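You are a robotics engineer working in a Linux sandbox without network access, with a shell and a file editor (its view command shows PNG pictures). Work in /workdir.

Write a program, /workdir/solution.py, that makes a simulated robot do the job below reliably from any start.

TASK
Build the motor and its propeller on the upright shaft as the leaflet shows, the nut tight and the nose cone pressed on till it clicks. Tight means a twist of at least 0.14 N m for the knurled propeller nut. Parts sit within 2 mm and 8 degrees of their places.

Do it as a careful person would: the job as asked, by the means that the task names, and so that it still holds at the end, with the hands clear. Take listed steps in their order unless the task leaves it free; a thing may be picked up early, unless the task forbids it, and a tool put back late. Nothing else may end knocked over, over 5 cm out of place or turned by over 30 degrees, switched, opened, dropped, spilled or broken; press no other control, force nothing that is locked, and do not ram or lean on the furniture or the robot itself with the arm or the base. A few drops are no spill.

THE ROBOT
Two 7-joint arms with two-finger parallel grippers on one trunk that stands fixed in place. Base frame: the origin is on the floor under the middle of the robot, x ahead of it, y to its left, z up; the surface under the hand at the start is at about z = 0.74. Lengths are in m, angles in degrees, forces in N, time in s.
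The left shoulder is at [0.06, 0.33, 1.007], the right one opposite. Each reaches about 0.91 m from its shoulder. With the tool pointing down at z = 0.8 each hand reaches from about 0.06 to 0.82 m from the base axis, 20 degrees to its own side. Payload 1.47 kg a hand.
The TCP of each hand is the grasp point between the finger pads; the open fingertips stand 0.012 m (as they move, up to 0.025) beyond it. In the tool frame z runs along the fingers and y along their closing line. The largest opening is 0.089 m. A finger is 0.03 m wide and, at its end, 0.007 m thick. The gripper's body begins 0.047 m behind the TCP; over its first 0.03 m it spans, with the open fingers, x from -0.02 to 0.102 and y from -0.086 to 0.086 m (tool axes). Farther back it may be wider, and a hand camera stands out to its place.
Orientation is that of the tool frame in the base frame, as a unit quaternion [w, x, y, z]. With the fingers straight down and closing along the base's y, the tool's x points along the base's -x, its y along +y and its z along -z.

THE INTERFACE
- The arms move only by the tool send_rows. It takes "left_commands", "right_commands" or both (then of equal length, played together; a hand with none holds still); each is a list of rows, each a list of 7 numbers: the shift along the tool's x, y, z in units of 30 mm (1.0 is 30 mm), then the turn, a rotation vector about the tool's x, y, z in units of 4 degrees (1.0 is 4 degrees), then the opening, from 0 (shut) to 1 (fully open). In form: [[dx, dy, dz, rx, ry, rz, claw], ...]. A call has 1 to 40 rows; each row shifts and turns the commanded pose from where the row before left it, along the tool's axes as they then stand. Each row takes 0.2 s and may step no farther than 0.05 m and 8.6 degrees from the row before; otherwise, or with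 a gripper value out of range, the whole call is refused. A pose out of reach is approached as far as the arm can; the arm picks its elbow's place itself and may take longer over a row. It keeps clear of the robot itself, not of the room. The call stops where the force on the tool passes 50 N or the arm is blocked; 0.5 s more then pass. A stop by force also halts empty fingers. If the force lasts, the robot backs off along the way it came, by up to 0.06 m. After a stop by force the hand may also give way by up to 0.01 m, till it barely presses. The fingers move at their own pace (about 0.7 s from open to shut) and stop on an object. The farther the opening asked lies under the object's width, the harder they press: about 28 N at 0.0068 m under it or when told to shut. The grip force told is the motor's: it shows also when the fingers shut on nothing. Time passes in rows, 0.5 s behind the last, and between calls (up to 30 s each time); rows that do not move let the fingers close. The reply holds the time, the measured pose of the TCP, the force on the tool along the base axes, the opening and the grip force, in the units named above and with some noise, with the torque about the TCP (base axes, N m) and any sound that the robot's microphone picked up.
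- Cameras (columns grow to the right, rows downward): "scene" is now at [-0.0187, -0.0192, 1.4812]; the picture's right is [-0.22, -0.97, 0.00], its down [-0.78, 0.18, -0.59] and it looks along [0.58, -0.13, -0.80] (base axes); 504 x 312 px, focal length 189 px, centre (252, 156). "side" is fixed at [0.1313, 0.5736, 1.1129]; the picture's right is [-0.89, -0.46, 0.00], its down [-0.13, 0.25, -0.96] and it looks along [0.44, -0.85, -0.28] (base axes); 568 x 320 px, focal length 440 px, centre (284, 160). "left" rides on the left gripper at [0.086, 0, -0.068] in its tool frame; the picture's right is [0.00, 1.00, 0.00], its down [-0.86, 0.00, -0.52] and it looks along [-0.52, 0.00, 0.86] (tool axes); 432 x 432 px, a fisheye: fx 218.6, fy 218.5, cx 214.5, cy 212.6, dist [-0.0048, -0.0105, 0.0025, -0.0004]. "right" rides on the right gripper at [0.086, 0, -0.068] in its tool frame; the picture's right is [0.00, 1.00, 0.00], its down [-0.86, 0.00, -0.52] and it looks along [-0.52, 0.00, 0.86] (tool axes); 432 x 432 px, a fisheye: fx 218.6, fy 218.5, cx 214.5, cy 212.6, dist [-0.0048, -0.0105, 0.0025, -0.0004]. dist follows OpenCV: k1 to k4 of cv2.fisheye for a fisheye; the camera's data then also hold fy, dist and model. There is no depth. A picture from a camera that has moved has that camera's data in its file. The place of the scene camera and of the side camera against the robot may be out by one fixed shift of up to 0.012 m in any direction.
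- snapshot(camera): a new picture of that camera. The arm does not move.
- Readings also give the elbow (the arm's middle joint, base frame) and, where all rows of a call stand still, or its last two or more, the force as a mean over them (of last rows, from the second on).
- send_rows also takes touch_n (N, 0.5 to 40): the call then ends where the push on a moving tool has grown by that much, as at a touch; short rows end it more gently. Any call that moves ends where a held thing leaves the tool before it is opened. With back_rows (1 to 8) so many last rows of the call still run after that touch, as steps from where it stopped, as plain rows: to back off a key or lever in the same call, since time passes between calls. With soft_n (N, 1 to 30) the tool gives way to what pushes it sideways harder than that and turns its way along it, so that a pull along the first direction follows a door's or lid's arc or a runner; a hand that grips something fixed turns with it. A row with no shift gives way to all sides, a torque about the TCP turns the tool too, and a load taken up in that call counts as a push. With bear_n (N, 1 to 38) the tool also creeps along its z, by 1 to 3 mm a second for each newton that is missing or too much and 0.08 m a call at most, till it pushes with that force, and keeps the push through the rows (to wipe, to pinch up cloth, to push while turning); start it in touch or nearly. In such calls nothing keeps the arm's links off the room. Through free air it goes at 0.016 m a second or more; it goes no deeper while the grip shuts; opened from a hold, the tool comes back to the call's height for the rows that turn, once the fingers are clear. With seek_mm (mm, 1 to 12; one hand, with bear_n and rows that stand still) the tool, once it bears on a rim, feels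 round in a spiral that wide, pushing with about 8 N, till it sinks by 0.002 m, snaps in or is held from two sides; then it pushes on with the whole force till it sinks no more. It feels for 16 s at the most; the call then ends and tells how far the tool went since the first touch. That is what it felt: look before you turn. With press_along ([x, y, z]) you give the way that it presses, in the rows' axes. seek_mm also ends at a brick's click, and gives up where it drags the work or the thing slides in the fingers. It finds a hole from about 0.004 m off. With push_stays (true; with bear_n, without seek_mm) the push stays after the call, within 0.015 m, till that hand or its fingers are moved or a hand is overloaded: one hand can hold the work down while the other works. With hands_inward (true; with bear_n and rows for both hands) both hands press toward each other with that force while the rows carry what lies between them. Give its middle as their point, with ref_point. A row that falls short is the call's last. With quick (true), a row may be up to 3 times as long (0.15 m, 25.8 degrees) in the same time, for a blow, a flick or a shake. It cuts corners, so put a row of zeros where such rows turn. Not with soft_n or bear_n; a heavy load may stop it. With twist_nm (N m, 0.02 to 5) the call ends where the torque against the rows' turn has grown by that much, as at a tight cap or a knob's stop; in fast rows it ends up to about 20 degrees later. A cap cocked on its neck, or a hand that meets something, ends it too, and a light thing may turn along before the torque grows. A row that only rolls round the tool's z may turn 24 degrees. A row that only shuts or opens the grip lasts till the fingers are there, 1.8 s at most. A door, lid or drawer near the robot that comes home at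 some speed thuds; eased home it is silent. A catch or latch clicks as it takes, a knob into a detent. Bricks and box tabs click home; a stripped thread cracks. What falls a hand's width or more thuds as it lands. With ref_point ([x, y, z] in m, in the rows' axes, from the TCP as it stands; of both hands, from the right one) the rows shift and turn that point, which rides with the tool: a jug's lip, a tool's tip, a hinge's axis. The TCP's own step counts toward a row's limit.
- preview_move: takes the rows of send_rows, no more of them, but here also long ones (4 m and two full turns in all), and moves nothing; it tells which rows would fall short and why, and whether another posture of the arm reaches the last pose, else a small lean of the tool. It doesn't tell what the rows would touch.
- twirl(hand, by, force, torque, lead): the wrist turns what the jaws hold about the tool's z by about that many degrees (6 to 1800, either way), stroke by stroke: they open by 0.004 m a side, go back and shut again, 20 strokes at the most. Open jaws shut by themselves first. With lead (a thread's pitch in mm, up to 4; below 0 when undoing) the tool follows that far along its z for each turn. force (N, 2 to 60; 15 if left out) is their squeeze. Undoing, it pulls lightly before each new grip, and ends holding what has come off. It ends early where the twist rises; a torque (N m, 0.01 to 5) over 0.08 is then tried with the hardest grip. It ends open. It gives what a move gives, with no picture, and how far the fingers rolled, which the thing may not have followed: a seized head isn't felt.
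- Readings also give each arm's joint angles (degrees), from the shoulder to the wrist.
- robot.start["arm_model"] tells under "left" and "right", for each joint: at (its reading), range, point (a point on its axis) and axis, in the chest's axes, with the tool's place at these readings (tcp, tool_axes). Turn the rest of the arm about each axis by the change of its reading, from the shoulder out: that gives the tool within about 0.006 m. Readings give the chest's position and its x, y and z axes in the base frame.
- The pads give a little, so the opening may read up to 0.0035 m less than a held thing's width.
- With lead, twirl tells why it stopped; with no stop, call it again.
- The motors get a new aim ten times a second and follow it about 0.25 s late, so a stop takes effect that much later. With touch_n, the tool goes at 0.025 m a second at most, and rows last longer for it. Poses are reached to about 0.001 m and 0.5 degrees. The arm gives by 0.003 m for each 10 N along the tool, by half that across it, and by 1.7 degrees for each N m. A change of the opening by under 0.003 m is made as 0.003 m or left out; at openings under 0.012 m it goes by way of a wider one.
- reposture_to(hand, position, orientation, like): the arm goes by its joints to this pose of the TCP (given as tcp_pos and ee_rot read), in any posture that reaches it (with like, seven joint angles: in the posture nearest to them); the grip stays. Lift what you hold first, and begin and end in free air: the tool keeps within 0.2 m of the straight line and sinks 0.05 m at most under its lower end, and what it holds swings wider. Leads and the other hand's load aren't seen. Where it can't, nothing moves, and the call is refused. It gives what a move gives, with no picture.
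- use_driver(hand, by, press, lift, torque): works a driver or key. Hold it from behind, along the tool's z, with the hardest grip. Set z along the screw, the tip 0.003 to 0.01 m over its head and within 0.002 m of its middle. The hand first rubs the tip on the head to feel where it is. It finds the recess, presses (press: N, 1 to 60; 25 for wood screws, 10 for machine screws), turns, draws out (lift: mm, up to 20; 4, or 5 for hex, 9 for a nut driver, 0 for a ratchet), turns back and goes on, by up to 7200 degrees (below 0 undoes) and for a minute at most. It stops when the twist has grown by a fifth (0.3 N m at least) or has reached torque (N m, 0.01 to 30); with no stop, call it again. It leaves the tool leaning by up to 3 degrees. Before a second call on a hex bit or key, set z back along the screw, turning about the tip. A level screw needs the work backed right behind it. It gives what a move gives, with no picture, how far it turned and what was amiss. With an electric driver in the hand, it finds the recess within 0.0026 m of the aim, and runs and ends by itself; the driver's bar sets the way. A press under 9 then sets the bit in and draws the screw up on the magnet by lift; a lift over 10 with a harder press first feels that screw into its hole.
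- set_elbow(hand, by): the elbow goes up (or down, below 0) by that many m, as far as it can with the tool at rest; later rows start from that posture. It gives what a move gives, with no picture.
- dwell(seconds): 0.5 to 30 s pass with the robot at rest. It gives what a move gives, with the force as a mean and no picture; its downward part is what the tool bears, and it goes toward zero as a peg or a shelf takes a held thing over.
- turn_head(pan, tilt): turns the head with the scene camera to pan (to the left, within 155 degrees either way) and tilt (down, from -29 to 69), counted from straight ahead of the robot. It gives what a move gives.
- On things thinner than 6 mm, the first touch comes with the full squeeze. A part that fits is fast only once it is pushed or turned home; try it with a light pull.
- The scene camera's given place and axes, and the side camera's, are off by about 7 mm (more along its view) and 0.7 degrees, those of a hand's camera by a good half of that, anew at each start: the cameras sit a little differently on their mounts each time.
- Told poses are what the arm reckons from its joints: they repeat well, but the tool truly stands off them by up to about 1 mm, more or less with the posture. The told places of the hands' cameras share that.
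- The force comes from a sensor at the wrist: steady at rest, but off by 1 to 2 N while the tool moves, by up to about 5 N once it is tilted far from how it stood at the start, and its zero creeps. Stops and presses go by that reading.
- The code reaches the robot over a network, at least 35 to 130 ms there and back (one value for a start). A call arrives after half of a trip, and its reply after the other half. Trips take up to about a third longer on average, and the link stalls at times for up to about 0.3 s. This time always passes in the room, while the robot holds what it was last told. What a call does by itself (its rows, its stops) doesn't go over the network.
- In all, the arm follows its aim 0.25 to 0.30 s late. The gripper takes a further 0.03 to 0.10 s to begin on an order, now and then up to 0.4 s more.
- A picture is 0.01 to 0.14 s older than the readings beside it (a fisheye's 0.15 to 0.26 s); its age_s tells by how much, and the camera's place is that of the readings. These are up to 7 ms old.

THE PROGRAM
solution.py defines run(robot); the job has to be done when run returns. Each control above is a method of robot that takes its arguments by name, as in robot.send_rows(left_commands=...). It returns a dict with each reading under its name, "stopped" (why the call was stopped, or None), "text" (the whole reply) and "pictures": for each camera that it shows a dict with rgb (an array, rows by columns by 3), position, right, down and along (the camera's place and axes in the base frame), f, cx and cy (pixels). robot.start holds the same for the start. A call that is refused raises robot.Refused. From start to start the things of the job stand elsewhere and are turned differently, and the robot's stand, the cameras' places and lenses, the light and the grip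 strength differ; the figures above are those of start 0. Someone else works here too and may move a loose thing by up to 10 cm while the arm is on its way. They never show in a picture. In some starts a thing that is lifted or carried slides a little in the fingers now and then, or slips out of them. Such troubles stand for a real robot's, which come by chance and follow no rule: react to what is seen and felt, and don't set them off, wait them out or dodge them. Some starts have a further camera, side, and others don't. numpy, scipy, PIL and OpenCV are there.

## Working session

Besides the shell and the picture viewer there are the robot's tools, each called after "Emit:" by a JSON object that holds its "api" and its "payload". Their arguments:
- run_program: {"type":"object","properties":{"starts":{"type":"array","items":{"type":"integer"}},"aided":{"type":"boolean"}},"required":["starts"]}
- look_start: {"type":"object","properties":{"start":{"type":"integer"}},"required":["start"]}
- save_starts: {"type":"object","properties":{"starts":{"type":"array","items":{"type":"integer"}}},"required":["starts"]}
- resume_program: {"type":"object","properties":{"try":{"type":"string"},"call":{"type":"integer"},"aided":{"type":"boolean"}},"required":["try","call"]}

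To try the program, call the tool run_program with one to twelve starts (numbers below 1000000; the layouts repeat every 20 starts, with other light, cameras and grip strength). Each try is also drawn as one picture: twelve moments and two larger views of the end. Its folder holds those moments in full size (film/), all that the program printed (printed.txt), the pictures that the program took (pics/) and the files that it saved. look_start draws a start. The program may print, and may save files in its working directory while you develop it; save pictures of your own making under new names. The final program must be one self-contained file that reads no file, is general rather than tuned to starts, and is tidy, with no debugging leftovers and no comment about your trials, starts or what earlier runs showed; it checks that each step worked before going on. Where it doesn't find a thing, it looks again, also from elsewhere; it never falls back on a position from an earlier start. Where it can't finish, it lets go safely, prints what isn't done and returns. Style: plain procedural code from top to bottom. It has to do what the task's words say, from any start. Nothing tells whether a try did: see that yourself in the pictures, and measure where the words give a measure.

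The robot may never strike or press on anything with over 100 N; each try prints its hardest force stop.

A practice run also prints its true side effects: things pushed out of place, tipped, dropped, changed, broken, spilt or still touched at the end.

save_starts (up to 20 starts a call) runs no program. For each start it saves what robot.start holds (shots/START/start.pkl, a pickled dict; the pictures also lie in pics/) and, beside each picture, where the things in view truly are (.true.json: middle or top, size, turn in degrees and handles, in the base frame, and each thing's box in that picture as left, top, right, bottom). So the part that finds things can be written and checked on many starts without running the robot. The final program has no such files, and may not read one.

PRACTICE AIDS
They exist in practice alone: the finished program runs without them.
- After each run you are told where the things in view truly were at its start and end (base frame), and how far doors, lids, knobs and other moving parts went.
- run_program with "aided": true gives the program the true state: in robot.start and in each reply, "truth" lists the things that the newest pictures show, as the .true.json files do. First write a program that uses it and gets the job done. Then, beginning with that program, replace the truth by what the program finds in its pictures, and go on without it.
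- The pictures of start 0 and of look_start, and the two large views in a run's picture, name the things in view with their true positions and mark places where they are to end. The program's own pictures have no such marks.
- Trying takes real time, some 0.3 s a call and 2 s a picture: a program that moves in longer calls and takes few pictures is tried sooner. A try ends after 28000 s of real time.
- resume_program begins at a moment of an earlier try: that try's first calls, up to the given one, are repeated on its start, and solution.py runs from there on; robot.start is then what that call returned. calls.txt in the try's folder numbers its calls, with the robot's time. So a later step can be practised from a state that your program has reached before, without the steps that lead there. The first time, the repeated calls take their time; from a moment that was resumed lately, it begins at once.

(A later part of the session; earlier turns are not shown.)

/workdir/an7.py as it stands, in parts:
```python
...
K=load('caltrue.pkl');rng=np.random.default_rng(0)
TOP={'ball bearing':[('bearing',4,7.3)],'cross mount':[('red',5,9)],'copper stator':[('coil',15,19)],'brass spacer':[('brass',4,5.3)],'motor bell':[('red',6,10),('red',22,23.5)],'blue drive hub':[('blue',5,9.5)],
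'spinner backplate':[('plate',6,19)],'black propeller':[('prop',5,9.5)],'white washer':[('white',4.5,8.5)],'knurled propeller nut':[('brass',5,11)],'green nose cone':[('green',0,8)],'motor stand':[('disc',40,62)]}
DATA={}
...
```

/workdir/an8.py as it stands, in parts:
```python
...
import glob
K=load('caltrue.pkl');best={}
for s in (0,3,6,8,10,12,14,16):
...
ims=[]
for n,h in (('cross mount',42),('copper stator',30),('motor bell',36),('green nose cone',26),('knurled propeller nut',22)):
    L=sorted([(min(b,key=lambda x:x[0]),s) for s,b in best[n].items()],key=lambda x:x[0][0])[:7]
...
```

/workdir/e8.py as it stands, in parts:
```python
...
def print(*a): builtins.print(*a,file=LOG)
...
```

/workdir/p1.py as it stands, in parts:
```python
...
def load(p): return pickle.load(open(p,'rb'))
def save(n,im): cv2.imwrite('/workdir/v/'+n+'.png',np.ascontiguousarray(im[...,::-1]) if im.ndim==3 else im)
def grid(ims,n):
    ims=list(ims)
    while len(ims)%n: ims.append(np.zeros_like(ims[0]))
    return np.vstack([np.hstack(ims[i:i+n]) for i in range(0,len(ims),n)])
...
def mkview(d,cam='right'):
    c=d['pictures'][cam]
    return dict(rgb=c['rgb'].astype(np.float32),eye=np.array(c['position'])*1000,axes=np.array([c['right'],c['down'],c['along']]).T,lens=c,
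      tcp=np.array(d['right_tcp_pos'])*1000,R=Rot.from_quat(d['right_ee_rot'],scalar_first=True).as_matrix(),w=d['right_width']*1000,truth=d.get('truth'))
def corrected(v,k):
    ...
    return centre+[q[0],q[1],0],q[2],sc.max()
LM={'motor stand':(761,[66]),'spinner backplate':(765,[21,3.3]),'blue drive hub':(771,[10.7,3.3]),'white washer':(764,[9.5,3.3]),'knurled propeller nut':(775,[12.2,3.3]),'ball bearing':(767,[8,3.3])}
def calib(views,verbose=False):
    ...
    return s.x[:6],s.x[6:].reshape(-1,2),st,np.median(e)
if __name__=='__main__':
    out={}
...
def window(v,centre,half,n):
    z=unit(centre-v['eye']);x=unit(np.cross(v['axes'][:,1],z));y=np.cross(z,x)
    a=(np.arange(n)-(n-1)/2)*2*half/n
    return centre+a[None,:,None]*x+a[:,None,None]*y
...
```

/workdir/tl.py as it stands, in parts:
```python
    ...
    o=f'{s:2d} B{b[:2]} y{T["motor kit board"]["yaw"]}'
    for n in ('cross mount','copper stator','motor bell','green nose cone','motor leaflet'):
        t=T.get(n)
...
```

View /workdir/v/a.png

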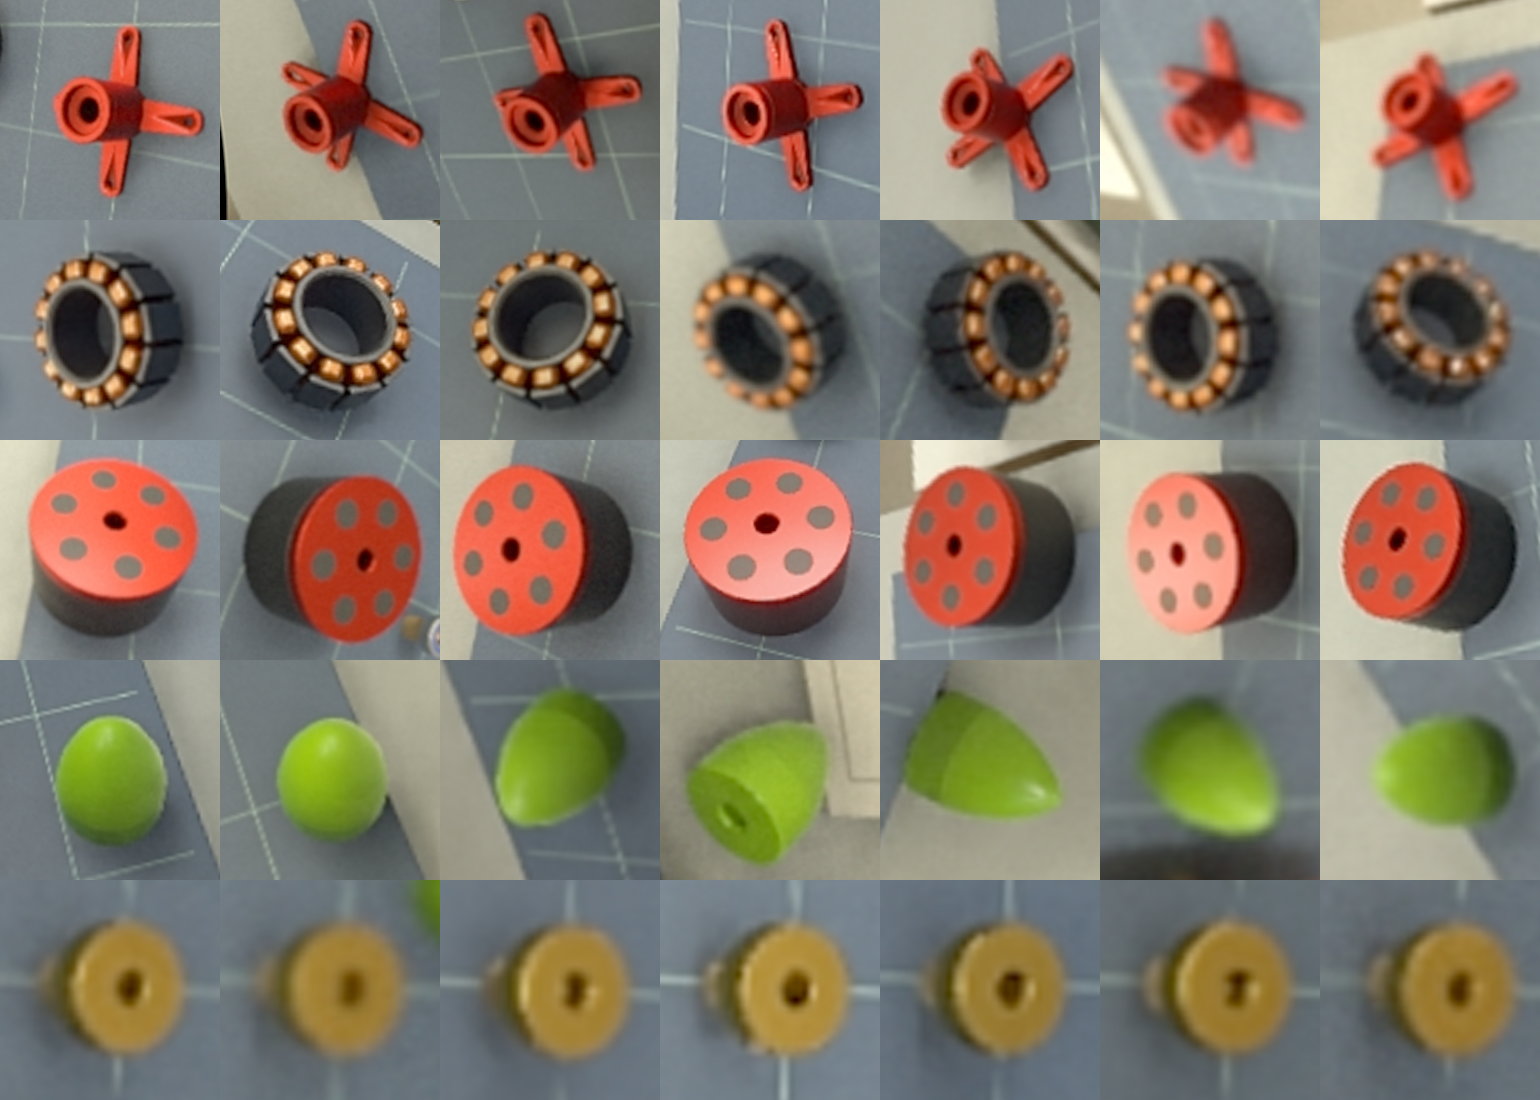

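```bash
mkdir -p /workdir/src && cd /workdir && cat > src/a_model.py <<'E'
"""Builds the motor and its propeller on the upright shaft, with the right arm and its hand camera.

Lengths are in mm and angles in degrees; only the calls to the robot use metres.
"""
from types import SimpleNamespace

import cv2
import numpy as np
from scipy.optimize import least_squares, minimize
from scipy.spatial.transform import Rotation


# ---------------------------------------------------------------- geometry

UP = np.array([0.0, 0.0, 1.0])


def unit(v):
    return v / np.linalg.norm(v, axis=-1, keepdims=True)


def turn(x=0.0, y=0.0, z=0.0):
    return cv2.Rodrigues(np.radians([x, y, z]).astype(float))[0]


def wrap(angle, period=360):
    return (angle + period / 2) % period - period / 2


def heading(v):
    return np.degrees(np.arctan2(v[1], v[0]))


def ramp(x, zero, one):
    return np.clip((x - zero) / (one - zero), 0, 1)


def lattice(xs, ys, zs):
    return np.stack(np.meshgrid(xs, ys, zs, indexing="ij"), -1).astype(float)


def ring(radius, z, n=20):
    a = np.arange(n) * 2 * np.pi / n
    return np.c_[radius * np.cos(a), radius * np.sin(a), np.full(n, float(z))]


def drum(radius, low, high):
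    return np.vstack([ring(radius, low), ring(radius, high)])


def spokes(colour, count, outline, low, high):
    """Evenly spaced arms; the outline lists (radius, half width)."""
    points = np.array([[r, side * w, z] for r, w in outline for side in (-1, 1) for z in (low, high)])
    return [(colour, points @ turn(z=360 * i / count).T) for i in range(count)]


def bored(colour, radius, height):
    return [(colour, drum(radius, 0, height)), (None, ring(3.5, 0)), (None, ring(3.5, height))]


# ---------------------------------------------------------------- the kit

TABLE_Z = 740
BOARD_Z = TABLE_Z + 9
PEG_Z = DISC_Z = BOARD_Z + 12
COLLAR_Z = BOARD_Z + 26
TIP_Z = BOARD_Z + 122
DISC_RADIUS = 66
BOARD_X, BOARD_Y = (-145, 125), (-330, 330)  # the board's edges, from the shaft
BLADE = 134

# What each part looks like: convex pieces round its axis, the first in its telling colour.
SHAPES = {
    "bearing": [("seal", ring(6.5, 6)), ("seal", ring(6.5, 0)), ("steel", drum(8, 0, 6)),
                (None, ring(3.5, -0.1)), (None, ring(3.5, 6.1))],
    "mount": bored("red", 11.3, 28) + spokes("red", 4, [(9, 6), (32, 4), (34, 2)], 0, 4),
    "stator": [("copper", ring(19, 20)), ("copper", ring(19, 0)), ("dark", drum(21, 1, 19)),
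               (None, ring(14, -0.1)), (None, ring(14, 20.1))],
    "spacer": bored("brass", 6, 4),
    "bell": [("red", drum(25, 25, 30)), ("dark", drum(25, 0, 25)), (None, ring(22, 0))],
    "hub": bored("blue", 11, 10),
    "backplate": bored("white", 21, 4),
    "propeller": spokes("orange", 2, [(108, 9), (134, 4)], 5, 7) + bored("black", 11, 12)
    + spokes("black", 2, [(11, 5), (65, 12), (108, 9)], 5, 7),
    "washer": bored("white", 9.5, 3),
    "nut": bored("brass", 12.5, 14),
    "cone": [("green", np.vstack([ring(r, z) for r, z in
                                  [(13.5, 0), (13.5, 10), (11.4, 18), (8, 26), (4.5, 31.5), (1, 34)]]))],
}

# In the leaflet's order: name, shape, width in the grip, height, height of its seat over the collar,
# how far over its foot the pads end, and its peg on the board (None: it lies loose).
STEPS = [
    ("lower bearing", "bearing", 16, 6, 0, -2, (75, 130)),
    ("cross mount", "mount", 23, 28, 2, 14, None),
    ("stator", "stator", 42, 20, 6, 9, None),
    ("upper bearing", "bearing", 16, 6, 26, -1, (75, 190)),
    ("spacer", "spacer", 12, 4, 32, -2, (75, 250)),
    ("bell", "bell", 50, 30, 11, 12, None),
    ("drive hub", "hub", 22, 10, 41, 0, (75, -130)),
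    ("backplate", "backplate", 42, 4, 51, -2, (-5, -155)),
    ("propeller", "propeller", 22, 12, 55, 0, (-85, -180)),
    ("washer", "washer", 19, 3, 67, -2, (75, -190)),
    ("nut", "nut", 25, 14, 71, 2, (75, -250)),
    ("nose cone", "cone", 27, 34, 86, 3, None),
]
ONE_WAY_UP = ("mount", "bell", "cone")
LYING_TILT = {"mount": 121, "stator": 90, "bell": 90, "hub": 90, "nut": 90, "cone": 105}
SPOKE_PERIOD = {"mount": 90, "propeller": 180}


def list_parts():
    """A part's place is that of the middle of its foot (at) with its axes (rot)."""
    return [SimpleNamespace(name=name, kind=kind, shape=SHAPES[kind], width=width, height=height,
                            seat=COLLAR_Z + seat, pad_end=pad_end, peg=peg, at=None, rot=np.eye(3), built=False)
            for name, kind, width, height, seat, pad_end, peg in STEPS]


def tilt_of(rot):
    return np.degrees(np.arccos(np.clip(rot[2, 2], -1, 1)))


def from_board(job, x, y, z):
    return job.shaft + turn(z=job.board_yaw) @ [x, y, z]


def to_board(job, points):
    return (points - job.shaft) @ turn(z=job.board_yaw)


def floor_height(job, points):
    """Height of the table, the board or the stand's disc under each point."""
    x, y, _ = np.moveaxis(to_board(job, points), -1, 0)
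    on_board = (x > BOARD_X[0]) & (x < BOARD_X[1]) & (y > BOARD_Y[0]) & (y < BOARD_Y[1])
    return np.where(np.hypot(x, y) < DISC_RADIUS, DISC_Z, np.where(on_board, BOARD_Z, TABLE_Z))


# ---------------------------------------------------------------- the gripper

WIDEST = 88.8


def fingertip(opening):
    """How far the fingertips stand beyond the TCP."""
    return np.interp(opening, [0, 16, 27, 40, 49, 67, WIDEST], [24.3, 25.2, 25.2, 24.4, 23.2, 19.9, 12.4])


def finger_boxes(opening):
    """The fingers and their links as (x, y, z) ranges in the tool frame."""
    tip, half = fingertip(opening), opening / 2
    boxes = [((-15, 15), (half, half + 7), (tip - 11, tip)),
             ((-15, 15), (half, half + 13), (tip - 45, tip - 11)),
             ((-13, 13), (half, half + 28), (tip - 58, tip - 45)),
             ((-13, 13), (half / 2, min(half + 50, 86)), (tip - 90, tip - 58))]
    return boxes + [(x, (-y[1], -y[0]), z) for x, y, z in boxes]


BODY_BOXES = [((-26, 26), (-52, 52), (-85, -47)),
              ((-38, 38), (-52, 52), (-185, -85)),
              ((-56, -33), (-17, 17), (-120, -83)),
              ((38, 110), (-18, 18), (-130, -88)),
              ((75, 103), (-18, 18), (-88, -68)),
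              ((-75, 75), (-75, 75), (-300, -200))]
E
cat > src/b_vision.py <<'E'


# ---------------------------------------------------------------- pictures

def project(view, points):
    """Pixels of base-frame points in the hand's fisheye."""
    d = (points - view.eye) @ view.axes
    off_axis = np.hypot(d[..., 0], d[..., 1]) + 1e-9
    angle = np.arctan2(off_axis, d[..., 2])
    lens = view.lens
    scale = angle * np.polyval([*lens["dist"][::-1], 1], angle * angle) / off_axis
    return d[..., :2] * scale[..., None] * [lens["f"], lens["fy"]] + [lens["cx"], lens["cy"]]


def sample(view, image, points, how=cv2.INTER_LINEAR):
    return cv2.remap(image, project(view, points).astype(np.float32), None, how)


def remount(view, mount):
    """Corrects the camera's told place by how it really sits on the hand."""
    told = np.array([view.lens[key] for key in ("right", "down", "along")]).T
    view.eye = 1000 * np.array(view.lens["position"]) + told @ mount[:3]
    view.axes = told @ turn(*mount[3:6])


def make_view(job, picture, tcp, rot, opening):
    view = SimpleNamespace(lens=picture, rgb=picture["rgb"].astype(np.float32))
    remount(view, job.mount)
    clear = np.zeros(view.rgb.shape[:2], np.uint8)
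    cv2.circle(clear, (round(picture["cx"]), round(picture["cy"])), round(picture["f"]), 1, -1)
    for box in finger_boxes(opening):
        corners = project(view, tcp + lattice(*box).reshape(-1, 3) @ rot.T)
        cv2.fillConvexPoly(clear, cv2.convexHull(corners.round().astype(np.int32)), 0)
    clear[int(project(view, tcp + rot @ [26, 0, -47])[1]) - 8:] = 0
    view.clear = clear > 0
    balance(view, job.grey)
    return view


def balance(view, grey):
    """Gives each pixel a tone: brightness against its surroundings, two colour ratios, and 1 if it shows the room."""
    red, green, blue = np.moveaxis(np.log(view.rgb / grey + 0.1), -1, 0)
    light = (red + green + blue) / 3
    filled = np.where(view.clear, light, np.median(light[view.clear]))
    around = cv2.medianBlur(np.clip(60 * filled + 150, 0, 255).astype(np.uint8), 121) / 60 - 2.5
    view.tone = np.dstack([light - around, red - green, (red + green) / 2 - blue, view.clear]).astype(np.float32)


def likeness(tone):
    """How well each pixel matches each of the kit's colours, from 0 to 1."""
    light, a, b, _ = np.moveaxis(tone, -1, 0)
    hue, strength = np.degrees(np.arctan2(b, a)), np.hypot(a, b)

    def hued(middle, spread, least):
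        return ramp(abs(hue - middle), spread + 3, spread - 3) * ramp(strength, 0.6 * least, 1.4 * least)

    pale = ramp(strength, 0.45, 0.3)
    neutral = ramp(strength, 0.2, 0.08)
    dark = ramp(light, -0.3, -0.6) * pale
    seal = ramp(a - 0.52 * b, 0.01, 0.05) * ramp(b, 0.05, -0.05) * ramp(light, -0.5, -0.2)
    white = ramp(light, 0.1, 0.35) * ramp(strength, 0.25, 0.15)
    return {"red": hued(33, 11, 0.35), "orange": hued(47, 11, 0.4), "copper": hued(55, 11, 0.25),
            "brass": hued(77, 11, 0.3), "green": hued(104, 14, 0.6), "blue": hued(-124, 15, 0.6),
            "white": white, "seal": seal, "steel": np.maximum(white, seal), "dark": dark,
            "black": np.maximum(dark, neutral * ramp(light, 0.3, 0.1)),
            "ground": ramp(abs(light), 0.5, 0.25) * pale}


def sees(view, point):
    return sample(view, view.tone, (point + ring(12, 0))[None])[..., 3].mean() > 0.8


def centre_rims(view, guess, radii, span):
    """The centre, at the height of the guess, of level circles with these radii whose edges show near it."""
    pixel = np.linalg.norm(guess - view.eye) / view.lens["f"]
    rim = np.vstack([ring(r, 0, 72) for r in radii])
    outward, weight = unit(rim), np.sqrt(np.repeat(radii, 72))
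    opponent = np.array([[0.33, 0.33, 0.33], [1, -1, 0], [0.6, 0.6, -1.2]]).T

    def best(trials, reach):
        points = guess + trials[:, None] * [1, 1, 0] + rim * (1 + trials[:, 2, None, None] / radii[0])
        outer, inner = (sample(view, view.rgb, points + s * reach * outward, cv2.INTER_CUBIC) for s in (1, -1))
        return trials[np.argmax(np.log1p(np.linalg.norm((outer - inner) @ opponent, axis=-1) / 10) @ weight)]

    shifts = np.arange(-span, span, 0.8 * pixel)
    found = best(lattice(shifts, shifts, [0]).reshape(-1, 3), 1.2 * pixel)
    for step in (0.4, 0.15, 0.05):
        found = best(found + step * pixel * lattice(*[range(-2, 3)] * 3).reshape(-1, 3), 0.7 * pixel)
    return guess + found * [1, 1, 0]


# ---------------------------------------------------------------- matching a part's shape to pictures

WINDOW = 128


def cut_window(view, part, centre):
    """An undistorted cut-out round a point, with what each pixel scores if a given piece of the part covers it."""
    along = unit(centre - view.eye)
    right = unit(np.cross(view.axes[:, 1], along))
    axes = np.array([right, np.cross(along, right), along]).T
    half = max(np.abs(points).max() for _, points in part.shape) + 20
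    steps = np.linspace(-half, half, WINDOW)
    tone = sample(view, view.tone, centre + lattice(steps, steps, [0])[:, :, 0].swapaxes(0, 1) @ axes.T)
    like = likeness(tone)
    wrong = 0.3 + 0.7 * like["ground"]
    scores = [0 * wrong, -like[part.shape[0][0]]]
    scores += [like[colour] - (1 - like[colour]) * wrong if colour else 0 * wrong for colour, _ in part.shape]
    pixel = steps[1] - steps[0]
    return SimpleNamespace(eye=view.eye, axes=axes, focal=np.linalg.norm(centre - view.eye) / pixel,
                           area=pixel * pixel, scores=(np.array(scores) * tone[..., 3]).reshape(len(scores), -1))


def draw(window, part, at, rot):
    """Labels each pixel of a window: 0 is away from the part, 1 its fringe, 2 and up are its pieces."""
    outlines = []
    for _, points in part.shape:
        d = (at - window.eye + points @ rot.T) @ window.axes
        pixels = d[:, :2] / d[:, 2:] * window.focal + (WINDOW - 1) / 2
        outlines.append(cv2.convexHull((16 * pixels).astype(np.int32)))
    eye_height = (window.eye - at) @ rot[:, 2]
    labels = np.zeros((WINDOW, WINDOW), np.uint8)
    for i in np.argsort([-abs((points[0, 2] + points[-1, 2]) / 2 - eye_height) for _, points in part.shape]):
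        cv2.fillConvexPoly(labels, outlines[i], int(i) + 2, shift=4)
    return np.maximum(labels, cv2.dilate(labels, np.ones((9, 9), np.uint8)) > 0).ravel()


def match(windows, part, at, rot):
    """The area that the part explains in this pose, less the area that speaks against it."""
    pixels = np.arange(WINDOW * WINDOW)
    return sum(w.scores[draw(w, part, at, rot), pixels].sum() * w.area for w in windows)


def match_share(windows, part, at, rot):
    coloured = np.array([False, False] + [colour is not None for colour, _ in part.shape])
    area = sum(coloured[draw(w, part, at, rot)].sum() * w.area for w in windows)
    return match(windows, part, at, rot) / max(area, 1)


def fit(windows, part, at, rot, moves, effort):
    """Improves a pose by the given moves (rows of a shift and a turn about the part's middle)."""
    middle = UP * part.height / 2

    def posed(amounts):
        move = amounts @ moves
        new = turn(*move[3:]) @ rot
        return at + rot @ middle + move[:3] - new @ middle, new

    n = len(moves)
    simplex = np.vstack([np.zeros(n), np.eye(n)])
    result = minimize(lambda amounts: -match(windows, part, *posed(amounts)), simplex[0], method="Nelder-Mead",
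                      options=dict(initial_simplex=simplex, maxfev=effort * n, xatol=0.02, fatol=np.inf))
    return (-result.fun, *posed(result.x))


def resting_turns(part):
    """The ways in which a part can lie on a flat surface."""
    yaws = {"mount": (0, 30, 60), "propeller": range(0, 360, 10)}.get(part.kind, (0,))
    turns = [turn(z=yaw) for yaw in yaws]
    if part.kind in ("mount", "bell"):
        turns += [turn(z=yaw) @ turn(y=180) for yaw in yaws]
    if part.kind in LYING_TILT:
        turns += [turn(z=yaw) @ turn(y=LYING_TILT[part.kind]) @ turn(z=45) for yaw in range(0, 360, 45)]
    return turns


def part_points(part, at, rot):
    return at + np.vstack([points for _, points in part.shape]) @ rot.T


def gap_under(job, part, at, rot):
    points = part_points(part, at, rot)
    return np.min(points[:, 2] - floor_height(job, points))


def fit_anyhow(job, views, part, spot):
    """The best pose of a part whose telling colour shows at this spot, and the share of it that matches."""
    views = sorted((v for v in views if sees(v, spot)), key=lambda v: np.linalg.norm(v.eye - spot))[:3]
    if len(views) < 2:
        return 0, spot, np.eye(3)
    moves = np.diag([4, 4, 4, 12, 12, 4 if part.kind == "propeller" else 12])
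    windows = [cut_window(v, part, spot) for v in views]
    trials = []
    for rot in resting_turns(part):
        at = spot - rot @ part.shape[0][1].mean(0)
        at -= UP * gap_under(job, part, at, rot)
        if part.kind == "propeller":
            windows = [cut_window(v, part, at) for v in views]
        trials.append(fit(windows, part, at, rot, moves[[0, 1, 5]], 10))
    results = []
    for _, at, rot in sorted(trials, key=lambda t: -t[0])[:3]:
        windows = [cut_window(v, part, at + rot[:, 2] * part.height / 2) for v in views]
        level = fit(windows, part, at, rot, moves[[0, 1, 2, 5]], 25)
        free = fit(windows, part, *level[1:], moves, 40)
        free = fit(windows, part, *free[1:], -0.5 * moves, 40)
        leans = tilt_of(rot.T @ free[2]) > 8 and free[0] > 1.04 * level[0]
        score, at, rot = free if leans or 0 < round(tilt_of(rot)) < 180 else level
        results.append((score, match_share(windows, part, at, rot), at, rot))
    return max(results, key=lambda r: r[0])[1:]


# ---------------------------------------------------------------- finding things

def find_board(job, view):
    """Finds the blue board with the grey disc on it, and takes the disc's colour as neutral."""
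    step, centre = 3, view.eye * [1, 1, 0]
    span = np.arange(-540, 541, step)
    points = centre + lattice(span, span, [BOARD_Z + 4])[:, :, 0]
    tone = sample(view, view.tone, points)
    blue = (ramp(tone[..., 2] - np.median(view.tone[view.clear, 2]), -0.05, -0.17) - 0.5) * tone[..., 3]
    around = lattice(span, span, [0])[60:-60, 60:-60, 0]
    best = (-1,)
    for yaw in range(-30, 31, 2):
        floor = floor_height(SimpleNamespace(shaft=0 * UP, board_yaw=yaw), around)
        board = (floor == BOARD_Z).astype(np.float32)
        pattern = 2 * board - cv2.dilate((floor > TABLE_Z).astype(np.float32), np.ones((15, 15)))
        response = cv2.filter2D(blue.astype(np.float32), -1, pattern, borderType=cv2.BORDER_CONSTANT)
        best = max(best, (2 * response.max() / np.abs(pattern).sum(), yaw, response.argmax()))
    job.shaft, job.board_yaw = points.reshape(-1, 3)[best[2]] * [1, 1, 0], best[1]
    return best[0] > 0.5


def calibrate(job, views):
    """Works out how the camera sits on the hand, from the parts on their pegs as seen from several sides."""
    marks = [p for p in job.parts if p.peg and p.kind not in ("propeller", "spacer")]
    start, start_yaw = job.shaft, job.board_yaw

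    def apply(x):
        job.mount, job.shaft, job.board_yaw = x[:6], start + [*x[6:8], 0], start_yaw + x[8]
        for view in views:
            remount(view, job.mount)

    def top(part):
        return from_board(job, *part.peg, PEG_Z + part.height)

    def ray(view, point):
        return unit(point - view.eye) @ view.axes * view.lens["f"]

    def errors(x):
        apply(x)
        return np.concatenate([ray(view, top(part)) - seen for view, part, seen in sightings]
                              + [0.02 * x[:3], 0.1 * x[3:6]])

    x = np.zeros(9)
    for span, tolerance in ((16, 1.0), (4, 0.4)):
        sightings = [(view, part, ray(view, centre_rims(view, top(part), [part.width / 2, 3.3], span)))
                     for view in views for part in marks
                     if sees(view, top(part)) and unit(view.eye - top(part))[2] > 0.7]
        result = least_squares(errors, x, loss="soft_l1", f_scale=tolerance)
        x = result.x
        apply(x)
    return len(sightings) >= 10 and np.median(np.abs(result.fun)) < 0.5


def centre_stand(job, view):
    """The middle of the stand's disc, from its edge against the blue in a picture from right above."""
    outward, radii = ring(1, 0, 120), np.arange(DISC_RADIUS - 8, DISC_RADIUS + 8, 0.2)
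    warmth = sample(view, view.tone, job.shaft + UP * DISC_Z + radii[:, None, None] * outward)[..., 2]
    inner, outer = warmth[:15].mean(0), warmth[-15:].mean(0)
    edge = radii[0] + 0.2 * ramp(warmth, 0.8 * outer + 0.2 * inner, 0.2 * outer + 0.8 * inner + 1e-6).sum(0)
    good = inner - outer > 0.7 * np.median(inner - outer)
    x = least_squares(lambda x: (outward[:, :2] @ x[:2] + x[2] - edge)[good], [0, 0, DISC_RADIUS],
                      loss="soft_l1", f_scale=0.3).x
    return job.shaft + [x[0], x[1], 0]


LEAFLET_LEAN, LEAFLET_WIDTH = 27, 420


def find_leaflet(job, first, second):
    """The leaflet's lower edge as (middle, yaw): the leaning plane on which two pictures show the same print."""
    across, rise = np.arange(-450, 451, 6), np.arange(6, 150, 6)
    sheet = lattice([0], across, rise)[0] @ turn(y=LEAFLET_LEAN).T
    prints = [(cv2.GaussianBlur(v.tone[..., 0], None, 1.5) - cv2.GaussianBlur(v.tone[..., 0], None, 5))
              * cv2.erode(v.tone[..., 3], np.ones((21, 21))) for v in (first, second)]
    prints = [np.clip(p, -0.15, 0.15) for p in prints]
    best = (-np.inf,)
    for distance in range(BOARD_X[1], BOARD_X[1] + 160, 4):
        for yaw in job.board_yaw + np.arange(-24, 25, 2):
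            origin = from_board(job, distance, 0, TABLE_Z)
            points = origin + sheet @ turn(z=yaw).T
            agreement = (sample(first, prints[0], points) * sample(second, prints[1], points)).sum(1)
            if agreement.sum() > best[0]:
                best = (agreement.sum(), origin, yaw, agreement)
    _, origin, yaw, agreement = best
    covered = np.convolve(agreement, np.ones(LEAFLET_WIDTH // 6), "same")
    return origin + turn(z=yaw)[:, 1] * across[covered > 0.99 * covered.max()].mean(), yaw


def leaflet_height(job, points):
    middle, yaw = job.leaflet
    x, y, _ = np.moveaxis((points - middle) @ turn(z=yaw), -1, 0)
    return TABLE_Z + np.where(abs(y) < LEAFLET_WIDTH / 2 + 15, x / np.tan(np.radians(LEAFLET_LEAN)), 0)


def colour_spots(job, views, part):
    """Places on the board and the table where the part's telling colour shows, the likeliest first."""
    step = 3
    points = job.shaft + lattice(np.arange(-380, 330, step), np.arange(-520, 400, step), [0])[:, :, 0]
    points[..., 2] = floor_height(job, points) + part.height / 2
    free = (leaflet_height(job, points) <= TABLE_Z + 5) & (points[..., 0] > 200)
    free &= np.linalg.norm((points - job.shaft)[..., :2], axis=-1) > 36
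    total, count = 0, 0.01
    for view in views:
        tone = sample(view, view.tone, points)
        weight = tone[..., 3] * unit(view.eye - points)[..., 2] ** 6
        total, count = total + weight * likeness(tone)[part.shape[0][0]], count + weight
    share = (total / count * free).astype(np.float32)
    blur = 0.35 * part.width / step
    peaks = (cv2.GaussianBlur(share, None, blur) - cv2.GaussianBlur(share, None, 2.5 * blur)) * free
    for other in job.parts:
        if other is not part and other.at is not None:
            peaks[np.linalg.norm((points - other.at)[..., :2], axis=-1) < other.width / 2 + 3] = 0
    spots = []
    while len(spots) < 6 and peaks.max() > 0.04:
        spots.append(points.reshape(-1, 3)[peaks.argmax()])
        peaks[np.linalg.norm(points - spots[-1], axis=-1) < 0.5 * part.width + 15] = 0
    return spots


def spot_part(job, views, part):
    """Looks for a part in these pictures and notes its pose, or None as its place."""
    best = (0.35, None, np.eye(3))
    for spot in colour_spots(job, views, part):
        share, at, rot = fit_anyhow(job, views, part, spot)
        if share > best[0] and -8 < gap_under(job, part, at, rot) < 30:
            best = (share, at, rot)
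        if best[0] > 0.6:
            break
    part.share, part.at, part.rot = best
E
cat > t1.py <<'E'
import sys,pickle,time,glob,os
exec(open('src/a_model.py').read()+open('src/b_vision.py').read())
from p1 import load,save,grid
np.set_printoptions(suppress=True,linewidth=200,precision=2)
TN=dict(bearing='ball bearing',mount='cross mount',stator='copper stator',spacer='brass spacer',bell='motor bell',hub='blue drive hub',backplate='spinner backplate',propeller='black propeller',washer='white washer',nut='knurled propeller nut',cone='green nose cone')
def V(job,f):
    d=load(f);v=make_view(job,d['pictures']['right'],np.array(d['right_tcp_pos'])*1000,Rotation.from_quat(d['right_ee_rot'],scalar_first=True).as_matrix(),d['right_width']*1000)
    v.truth=d.get('truth');v.d=d;return v
def tr(v,n): return [t for t in v.truth if t['name']==n]
def setup(run,names):
    job=SimpleNamespace(mount=np.zeros(6),grey=np.full(3,100.),parts=list_parts())
    v=V(job,run+'/over.pkl');ok=find_board(job,v);job.first=(job.shaft.copy(),job.board_yaw,ok)
    job.grey=np.median(sample(v,v.rgb,(job.shaft+ring(45,DISC_Z,90))[None])[0],0)
    views=[V(job,f'{run}/{n}.pkl') for n in names]
    job.ok=calibrate(job,views)
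    return job
def overlay(v,part,at,rot,size=200):
    c=at+rot[:,2]*part.height/2;w=cut_window(v,part,c)
    half=max(np.abs(p).max() for _,p in part.shape)+20;st=np.linspace(-half,half,size)
    im=np.clip(255*(np.maximum(sample(v,v.rgb,c+lattice(st,st,[0])[:,:,0].swapaxes(0,1)@w.axes.T,cv2.INTER_CUBIC),0)/255)**.8,0,255).astype(np.uint8)
    L=cv2.resize(draw(w,part,at,rot).reshape(WINDOW,WINDOW),(size,size),interpolation=cv2.INTER_NEAREST_EXACT);L[L==1]=0
    e=(L!=np.roll(L,1,0))|(L!=np.roll(L,1,1));im[e]=im[e]//2+np.array([0,127,127],np.uint8)
    return im
if __name__=='__main__':
    K=load('caltrue.pkl');J={}
    for run in sorted(glob.glob('runs/00[78]_*')):
        s=int(run.split('start')[1]);t0=time.time()
        job=setup(run,['over','cal1','cal2','cal6','cal7']+(['b10A','b10C','hub0A','hub0C'] if '008' in run else ['sur0','sur1','sur2']))
        v=V(job,run+'/cal7.pkl');st=np.array(tr(v,'motor stand')[0]['centre'])*[1000,1000,0]
        o=V(job,run+'/over.pkl');t1=time.time()
        job.leaflet=find_leaflet(job,o,v);lf=tr(o,'motor leaflet') or [t for t in load(f'{run}/cal1.pkl')['truth'] if 'leaflet' in t['name']]
        if lf: lf=lf[0];R=turn(z=lf['yaw']+90);le=((job.leaflet[0]-np.array(lf['centre'])*1000)@R)[:2]+[96.5,0],round(job.leaflet[1]-lf['yaw']-90,1)
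        else: le=None
        print(run[5:],job.first[2],(job.first[0]-st)[:2],job.first[1],job.ok,job.mount-(K[s][:6] if s in K else 0),(job.shaft-st)[:2],round(job.board_yaw,2),(centre_stand(job,v)-st)[:2],le,round(t1-t0,1),round(time.time()-t1,1))
        J[run]=job
    pickle.dump(J,open('jobs.pkl','wb'))
E
python t1.py
```

```text
007_start0 True [-1.6 -2.2] 0 True [-0.09 -1.59  3.54 -0.04 -0.    0.04] [-0.09  0.51] 0.04 [0.2  0.09] (array([ 1.24, 63.46]), np.float64(1.0)) 2.4 0.6
007_start1 True [-0.7 -5.4] 0 True [ 0.02 -4.47 -1.08  0.    0.01  0.72] [0.02 0.23] 0.02 [0.11 0.01] (array([-7.02, 63.65]), np.float64(3.0)) 2.4 0.5
007_start17 True [2.1 1.2] 0 True [-1.24  3.71  3.98  0.16  0.07 -0.34] [0.36 0.69] 0.13 [-0.    0.55] (array([  0.63, 107.11]), np.float64(2.1)) 2.3 0.5
007_start2 True [-0.5  0.3] 0 True [ 4.24 -0.38  9.58 -0.14 -0.46 -0.39] [-0.09 -0.55] -0.06 [-0.28 -0.64] (array([ 2.32, 93.76]), np.float64(-0.1)) 2.4 0.5
007_start4 True [3.7 1.9] 0 True [-2.87 -0.6   3.19  0.32 -0.11  0.2 ] [-0.14  1.15] 0.07 [0.17 0.88] (array([ 1.68, 29.18]), np.float64(-0.9)) 2.4 0.5
007_start7 True [0.3 1.5] 0 True [-2.95 -2.97  1.56 -0.45  0.81  0.01] [0.49 1.21] 0.08 [0.28 1.64] (array([-4.07, 73.5 ]), np.float64(0.1)) 2.3 0.5
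008_start0 True [-1.3 -2.6] 0 True [-0.26 -1.7   3.48 -0.05 -0.01 -0.16] [-0.43  0.7 ] 0.16 [-0.75  0.73] (array([ 0.75, 64.01]), np.float64(1.2)) 2.8 0.5
008_start10 True [-2.9 -2.9] 0 True [ 0.27 -0.32  0.34 -0.05 -0.07  0.01] [-0.63 -0.26] -0.03 [-0.66 -0.28] (array([-11.05,   7.54]), np.float64(5.0)) 2.5 0.5
008_start12 True [-5.7 -0.6] 0 True [-0.54 -1.31  2.52 -0.08  0.04  0.06] [-1.06 -0.34] -0.02 [-0.89 -0.54] (array([-0.45, 53.76]), np.float64(-0.0)) 2.6 0.5
008_start14 True [6.3 2.6] 0 True [-0.66  0.13  1.38  0.15  0.09 -0.13] [0.14 0.44] 0.12 [0.01 0.22] (array([-7.32, 74.91]), np.float64(0.1)) 2.6 0.5
008_start16 True [-2.8  7.7] 0 True [ 0.63 -0.02  0.29  0.01 -0.19 -0.02] [-0.42 -0.23] -0.03 [-0.58 -0.47] (array([-29.1 , 214.29]), np.float64(20.0)) 2.6 0.5
008_start18 True [ 0.6 10.5] 0 True [-0.46 -0.95  2.22  0.    0.02 -0.08] [0.07 0.6 ] 0.06 [-0.05  0.34] (array([  1.23, 103.93]), np.float64(1.1)) 3.0 0.5
008_start19 True [-7.   3.5] 0 True [ 0.03 -0.21  0.35  0.02  0.08 -0.13] [0.31 0.85] 0.06 [0.23 0.97] (array([ 3.55, 87.66]), np.float64(0.1)) 2.6 0.5
008_start3 True [-3.9 -5.2] 0 True [-0.01 -0.01  0.43  0.04  0.01 -0.03] [0.16 0.32] -0.0 [-0.34  0.13] (array([2.23, 9.26]), np.float64(1.0)) 2.8 0.5
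008_start5 True [-3.3 -5.1] 0 True [-0.43 -1.66  3.35 -0.1  -0.05 -0.04] [-0.85  0.74] 0.03 [-0.85  0.67] (array([ 2.58, 84.48]), np.float64(-1.0)) 2.8 0.5
008_start6 True [-0.5  1. ] 0 True [-0.36 -0.68  1.22 -0.03  0.12 -0.12] [0.2  0.16] 0.08 [0.03 0.52] (array([ 2.11, 82.74]), np.float64(0.1)) 2.7 0.5
008_start8 True [-6.9  2.8] 0 True [ 0.02 -0.3   0.33 -0.01  0.02 -0.07] [0.63 0.28] 0.08 [0.36 0.08] (array([-6.69, 48.36]), np.float64(-0.9)) 2.7 0.5
008_start9 True [-1.9  7.3] 0 True [-0.09 -0.92  1.83 -0.05  0.01 -0.17] [-0.2   0.69] 0.16 [-0.31  0.36] (array([ 0.06, 59.96]), np.float64(0.2)) 2.5 0.5
```

```bash
cd /workdir && cat > t2.py <<'E'
from t1 import *
J=load('jobs.pkl');ims=[]
for run in sorted(glob.glob('runs/007_*')):
    job=J[run];views=[V(job,f'{run}/{n}.pkl') for n in ('over','cal7','cal1','cal2','sur0','sur1','sur2')]
    T=load(f"shots/{run.split('start')[1]}/start.pkl").get('truth') or []
    for v in views: T=T+v.truth
    out=[];t0=time.time()
    for p in sorted(job.parts,key=lambda p:-p.width):
        spot_part(job,views,p)
        if p.at is None: out.append(p.kind+' NONE');ims.append(np.zeros((130,130,3),np.uint8));continue
        c=p.at+p.rot[:,2]*p.height/2
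        t=min([t for t in T if t['name']==TN[p.kind]],key=lambda t:np.linalg.norm(np.array(t['centre'])*1000-c))
        out.append(f"{p.kind[:4]} {p.share:.2f} {np.round(c-np.array(t['centre'])*1000).astype(int)} {tilt_of(p.rot):.0f}/{t['tilt']}")
        v=min((v for v in views if sees(v,c)),key=lambda v:np.linalg.norm(v.eye-c));ims.append(overlay(v,p,p.at,p.rot,130))
    print(run,round(time.time()-t0,1),' | '.join(out))
save('a',grid(ims,12))
E
python t2.py
```

```text
runs/007_start0 11.2 bell 0.90 [0 0 0] 0/0 | stat 0.78 [-384 -529   23] 128/0 | back 0.86 [0 1 2] 0/0 | cone 0.80 [0 0 1] 116/105 | nut 0.75 [1 1 2] 55/0 | moun 0.87 [0 0 0] 0/0 | hub 0.85 [0 0 1] 0/0 | prop 0.79 [ 2 -4 -5] 27/0 | wash 0.87 [0 1 3] 0/0 | bear 0.57 [0 0 2] 0/0 | bear 0.58 [0 0 2] 14/0 | spac 0.64 [ 0  1 -2] 0/0
runs/007_start1 10.9 bell 0.93 [0 0 0] 16/18 | stat 0.65 [ 1  1 -3] 16/25 | back 0.91 [0 1 2] 0/0 | cone 0.75 [0 0 0] 0/0 | nut 0.74 [1 0 2] 67/0 | moun 0.88 [0 0 1] 0/0 | hub 0.85 [0 0 3] 0/0 | prop 0.78 [-2 -4 -8] 20/0 | wash 0.89 [0 0 3] 0/0 | bear 0.59 [0 0 3] 28/0 | bear 0.55 [0 0 2] 10/0 | spac 0.65 [ 0 -1  0] 0/0
runs/007_start17 10.4 bell 0.86 [0 1 1] 0/0 | stat 0.72 [-403 -539   20] 135/26 | back 0.81 [1 1 2] 0/0 | cone 0.81 [ 0  0 -2] 113/107 | nut 0.65 [1 1 2] 72/0 | moun 0.81 [1 0 1] 0/0 | hub 0.85 [1 1 2] 0/0 | prop 0.75 [ 2 -2 -4] 28/0 | wash 0.91 [1 1 3] 0/0 | bear 0.54 [0 0 3] 24/0 | bear 0.54 [0 0 3] 24/0 | spac 0.59 [ 0 -1  0] 0/0
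runs/007_start2 12.8 bell 0.88 [ 1 -2  2] 2/0 | stat 0.80 [-358   85    9] 143/24 | back 0.69 [0 0 3] 0/0 | cone 0.68 [ 0 -1  0] 0/0 | nut 0.82 [0 0 2] 57/0 | moun 0.81 [ 0 -1  2] 13/13 | hub 0.88 [-1 -1  2] 0/0 | prop 0.79 [-1 -5 -7] 28/0 | wash 0.89 [-1  0  2] 0/0 | bear 0.53 [ 0 -1  1] 0/0 | bear 0.52 [ 0 -1  2] 0/0 | spac 0.67 [ 0 -1  0] 0/0
runs/007_start4 11.5 bell 0.90 [0 1 1] 0/0 | stat 0.57 [-444 -423    2] 157/0 | back 0.92 [0 1 3] 0/0 | cone 0.76 [-1  1 -3] 114/107 | nut 0.71 [1 2 0] 0/0 | moun 0.84 [0 1 1] 0/0 | hub 0.86 [0 1 0] 0/0 | prop 0.83 [-2 -3 -8] 20/0 | wash 0.83 [0 1 3] 0/0 | bear 0.53 [-1  1  2] 10/0 | bear 0.54 [0 1 2] 0/0 | spac 0.67 [-1  0  1] 0/0
runs/007_start7 9.2 bell 0.92 [1 1 1] 3/0 | stat 0.68 [ 2  1 -2] 23/26 | back 0.92 [1 1 0] 0/0 | cone 0.88 [1 0 1] 23/25 | nut 0.77 [2 0 2] 119/0 | moun 0.85 [0 1 1] 0/0 | hub 0.88 [1 1 1] 0/0 | prop 0.72 [ 4 -1  1] 18/0 | wash 0.50 [143 -15  -1] 45/0 | bear 0.50 [1 1 5] 28/0 | bear 0.48 [0 1 3] 15/0 | spac 0.60 [0 1 1] 0/0
```

View /workdir/v/a.png

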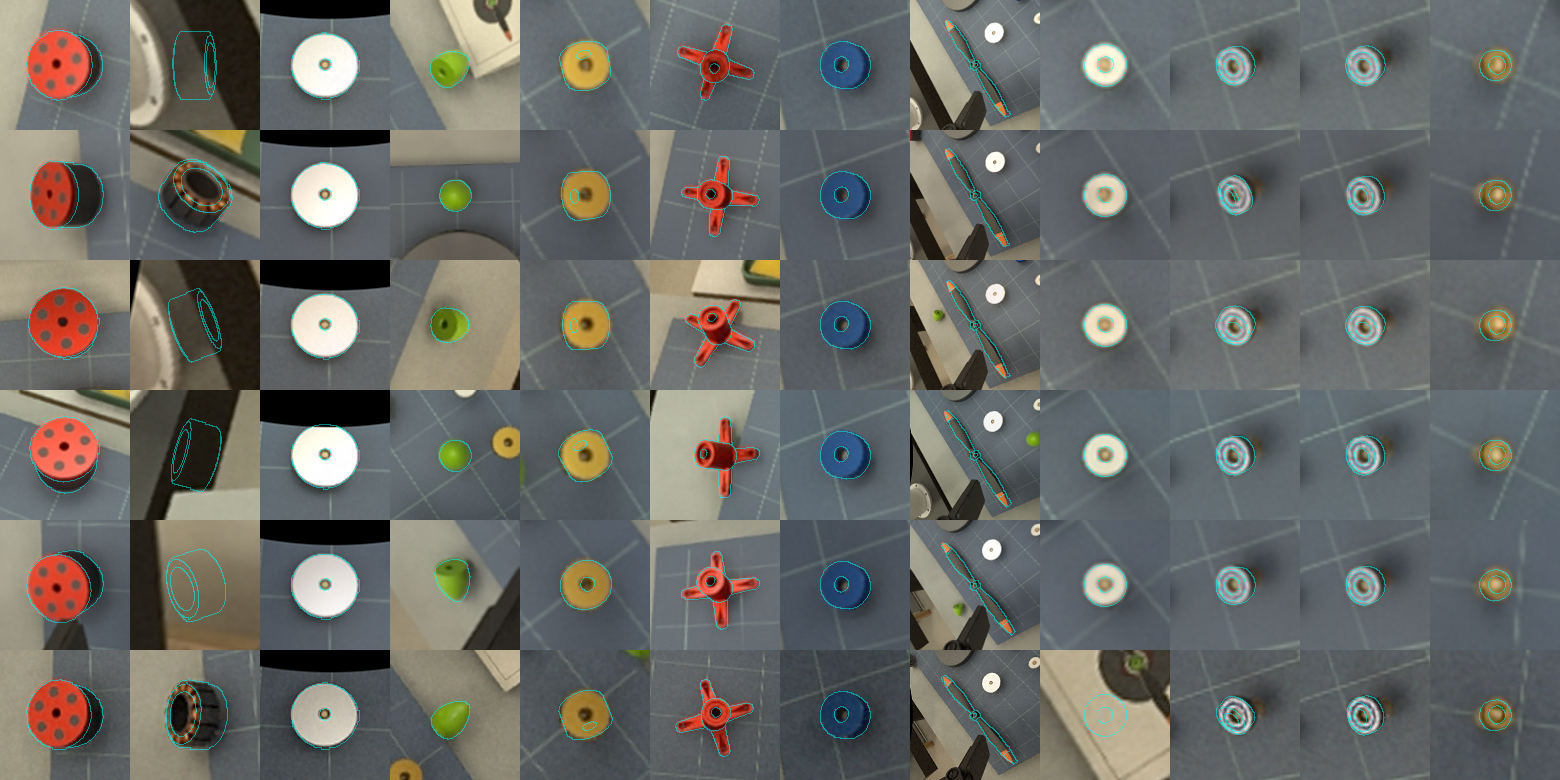

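```bash
cd /workdir && cat > an9.py <<'E'
import re,numpy as np
np.set_printoptions(suppress=True,linewidth=200,precision=2)
D={}
for s in (0,3,5,6,8,9,10,12,14,16,18,19):
    prev=None
    for l in open(f'runs/008_start{s}/log.txt'):
        m=re.match(r'\s*\d+ (\w+)\s+\[(.*?)\] e \[(.*?)\] \[(.*?)\] F (\[.*?\])',l)
        if m:
            p,e,a=[np.array(m[i].split(),float) for i in (2,3,4)]
            if prev:
                dz=p[2]-prev[1][2]
                D.setdefault((prev[0],m[1],'short' if abs(dz)<8 else 'long'),[]).append(np.r_[e,e-prev[2],a])
            prev=(m[1],p,e)
for k,a in D.items():
    a=np.array(a)
    if len(a)>15: print(k,len(a),'e',np.median(a[:,:3],0),a[:,:3].std(0),'de',np.median(a[:,3:6],0),a[:,3:6].std(0),'rot',a[:,6:].std(0))
E
python an9.py; grep -h -m3 "fall short" runs/00[2-6]*/printed.txt | cut -c1-600 | head; python -c "
import pickle;d=pickle.load(open('runs/008_start14/bell0X.pkl','rb'));print(list(d));d=pickle.load(open('runs/008_start14/bell0S.pkl','rb'));print(list(d),d['heard'])"
```

```text
('move', 'repost', 'long') 21 e [ 0.1 -0.1 -0.1] [0.37 0.32 0.26] de [0.3 0.  0.1] [0.85 0.51 0.67] rot [0.14 0.1  0.16]
('repost', 'move', 'long') 21 e [ 0.1  0.  -0.1] [0.36 0.35 0.25] de [ 0.  -0.1  0. ] [0.63 0.38 0.33] rot [0.11 0.15 0.11]
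('move', 'move', 'short') 292 e [ 0.2 -0.3  0. ] [1.12 1.06 0.53] de [ 0.1 -0.2  0. ] [1.25 0.85 0.58] rot [0.28 0.15 0.54]
('move', 'move', 'long') 614 e [ 0.1 -0.4 -0.1] [0.72 1.   0.83] de [0. 0. 0.] [0.88 0.88 0.79] rot [0.29 0.15 0.56]
('move', 'grip', 'short') 238 e [ 0.1 -0.4 -0.1] [0.53 0.9  0.53] de [0. 0. 0.] [0.34 0.4  1.07] rot [0.17 0.15 0.23]
('grip', 'lift', 'long') 137 e [ 0.  -0.3  0. ] [0.59 0.88 0.58] de [-0.1 -0.1  0.1] [0.44 0.5  0.42] rot [0.15 0.14 0.21]
('lift', 'carry', 'long') 61 e [-0.2 -0.4 -0.4] [0.6  0.92 0.56] de [-0.3 -0.1 -0.4] [0.57 0.61 0.49] rot [0.18 0.15 0.15]
('carry', 'above', 'long') 132 e [-0.1 -0.3 -0.3] [0.59 0.84 0.5 ] de [0.1 0.1 0. ] [0.55 0.57 0.44] rot [0.18 0.16 0.25]
('above', 'INSERT', 'long') 101 e [ 0.2 -0.5  0. ] [0.37 0.91 0.  ] de [ 0.4 -0.2  0.3] [0.45 0.45 0.51] rot [0.17 0.16 0.28]
('INSERT', 'grip', 'short') 123 e [ 0.3 -0.6  0. ] [0.46 0.96 0.12] de [0. 0. 0.] [0.17 0.24 0.12] rot [0.18 0.16 0.26]
('grip', 'move', 'long') 138 e [-0.1 -0.5  0. ] [0.56 1.   2.44] de [-0.35  0.    0.  ] [0.48 0.56 2.43] rot [0.53 0.17 1.12]
('lift', 'carry', 'short') 74 e [ 0.  -0.3 -0.3] [0.6  0.96 0.53] de [ 0.   0.  -0.3] [0.77 0.57 0.58] rot [0.68 0.17 1.5 ]
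('grip', 'TAP', 'long') 89 e [ 0.4 -1.1  0. ] [0.59 0.99 0.37] de [ 0.4 -0.3  0. ] [0.41 0.41 0.48] rot [0.18 0.16 0.27]
('TAP', 'move', 'long') 89 e [ 0.  -1.1 -0.2] [0.55 0.97 0.45] de [-0.5  0.  -0.2] [0.5  0.38 0.72] rot [0.17 0.17 0.28]
('INSERT', 'move', 'short') 61 e [ 0.2 -0.3  0. ] [0.59 1.02 0.38] de [-0.1  0.1  0. ] [0.42 0.45 0.38] rot [0.19 0.14 0.32]
('move', 'INSERT', 'long') 52 e [ 0.35 -0.5   0.  ] [0.59 0.96 0.  ] de [ 0.2 -0.1  0. ] [0.41 0.43 0.4 ] rot [0.19 0.16 0.36]
('above', 'INSERT', 'short') 31 e [ 0.4 -0.6  0. ] [0.46 0.92 0.  ] de [0.1 0.  0.2] [0.35 0.29 0.46] rot [0.17 0.17 0.16]
('PRESS', 'PRESS', 'short') 90 e [0.1 0.  1.9] [0.28 0.21 1.43] de [0.   0.   0.65] [0.26 0.19 2.19] rot [0.12 0.09 0.1 ]
{'stopped': None, 'text': 'right hand would fall short: row 3, 4, 5, 6, 7, 8, 9 (row 3: joint 1 at its end (1 is at the shoulder); short by 0.005 m and 1.0 degrees; no clear posture reaches the last pose from here)', 'right hand would fall short': 'row 3, 4, 5, 6, 7, 8, 9 (row 3: joint 1 at its end (1 is at the shoulder); short by 0.005 m and 1.0 degrees; no clear posture reaches the last pose from here)', 'truth': [{'name': 'ball bearing', 'centre': [0.565, -0.02, 0.764], 'size': [0.016, 0.016, 0.006], 'yaw': -90.0, 'tilt': 0, 'foot_top_z': [0.761, 0.767]}, {'name': 'cross mount', 'centre': [
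['stopped', 'text', 't', 'left_tcp_pos', 'left_ee_rot', 'left_force', 'left_wrist_torque', 'left_width', 'left_finger_force', 'left_joint angles', 'left_elbow', 'right_tcp_pos', 'right_ee_rot', 'right_force', 'right_wrist_torque', 'right_width', 'right_finger_force', 'right_joint angles', 'right_elbow', "right joints allow a turn about the tool's z of", 'chest position', 'chest axes', 'head pan, tilt', 'truth', 'pictures', 'taken']
['stopped', 'text', 't', 'left_tcp_pos', 'left_ee_rot', 'left_force', 'left_wrist_torque', 'left_width', 'left_finger_force', 'left_joint angles', 'left_elbow', 'right_tcp_pos', 'right_ee_rot', 'right_force', 'right_wrist_torque', 'right_width', 'right_finger_force', 'right_joint angles', 'right_elbow', "right joints allow a turn about the tool's z of", 'chest position', 'chest axes', 'head pan, tilt', 'heard', 'stopped in row 5 (right hand)', 'truth', 'pictures', 'taken'] thud
```

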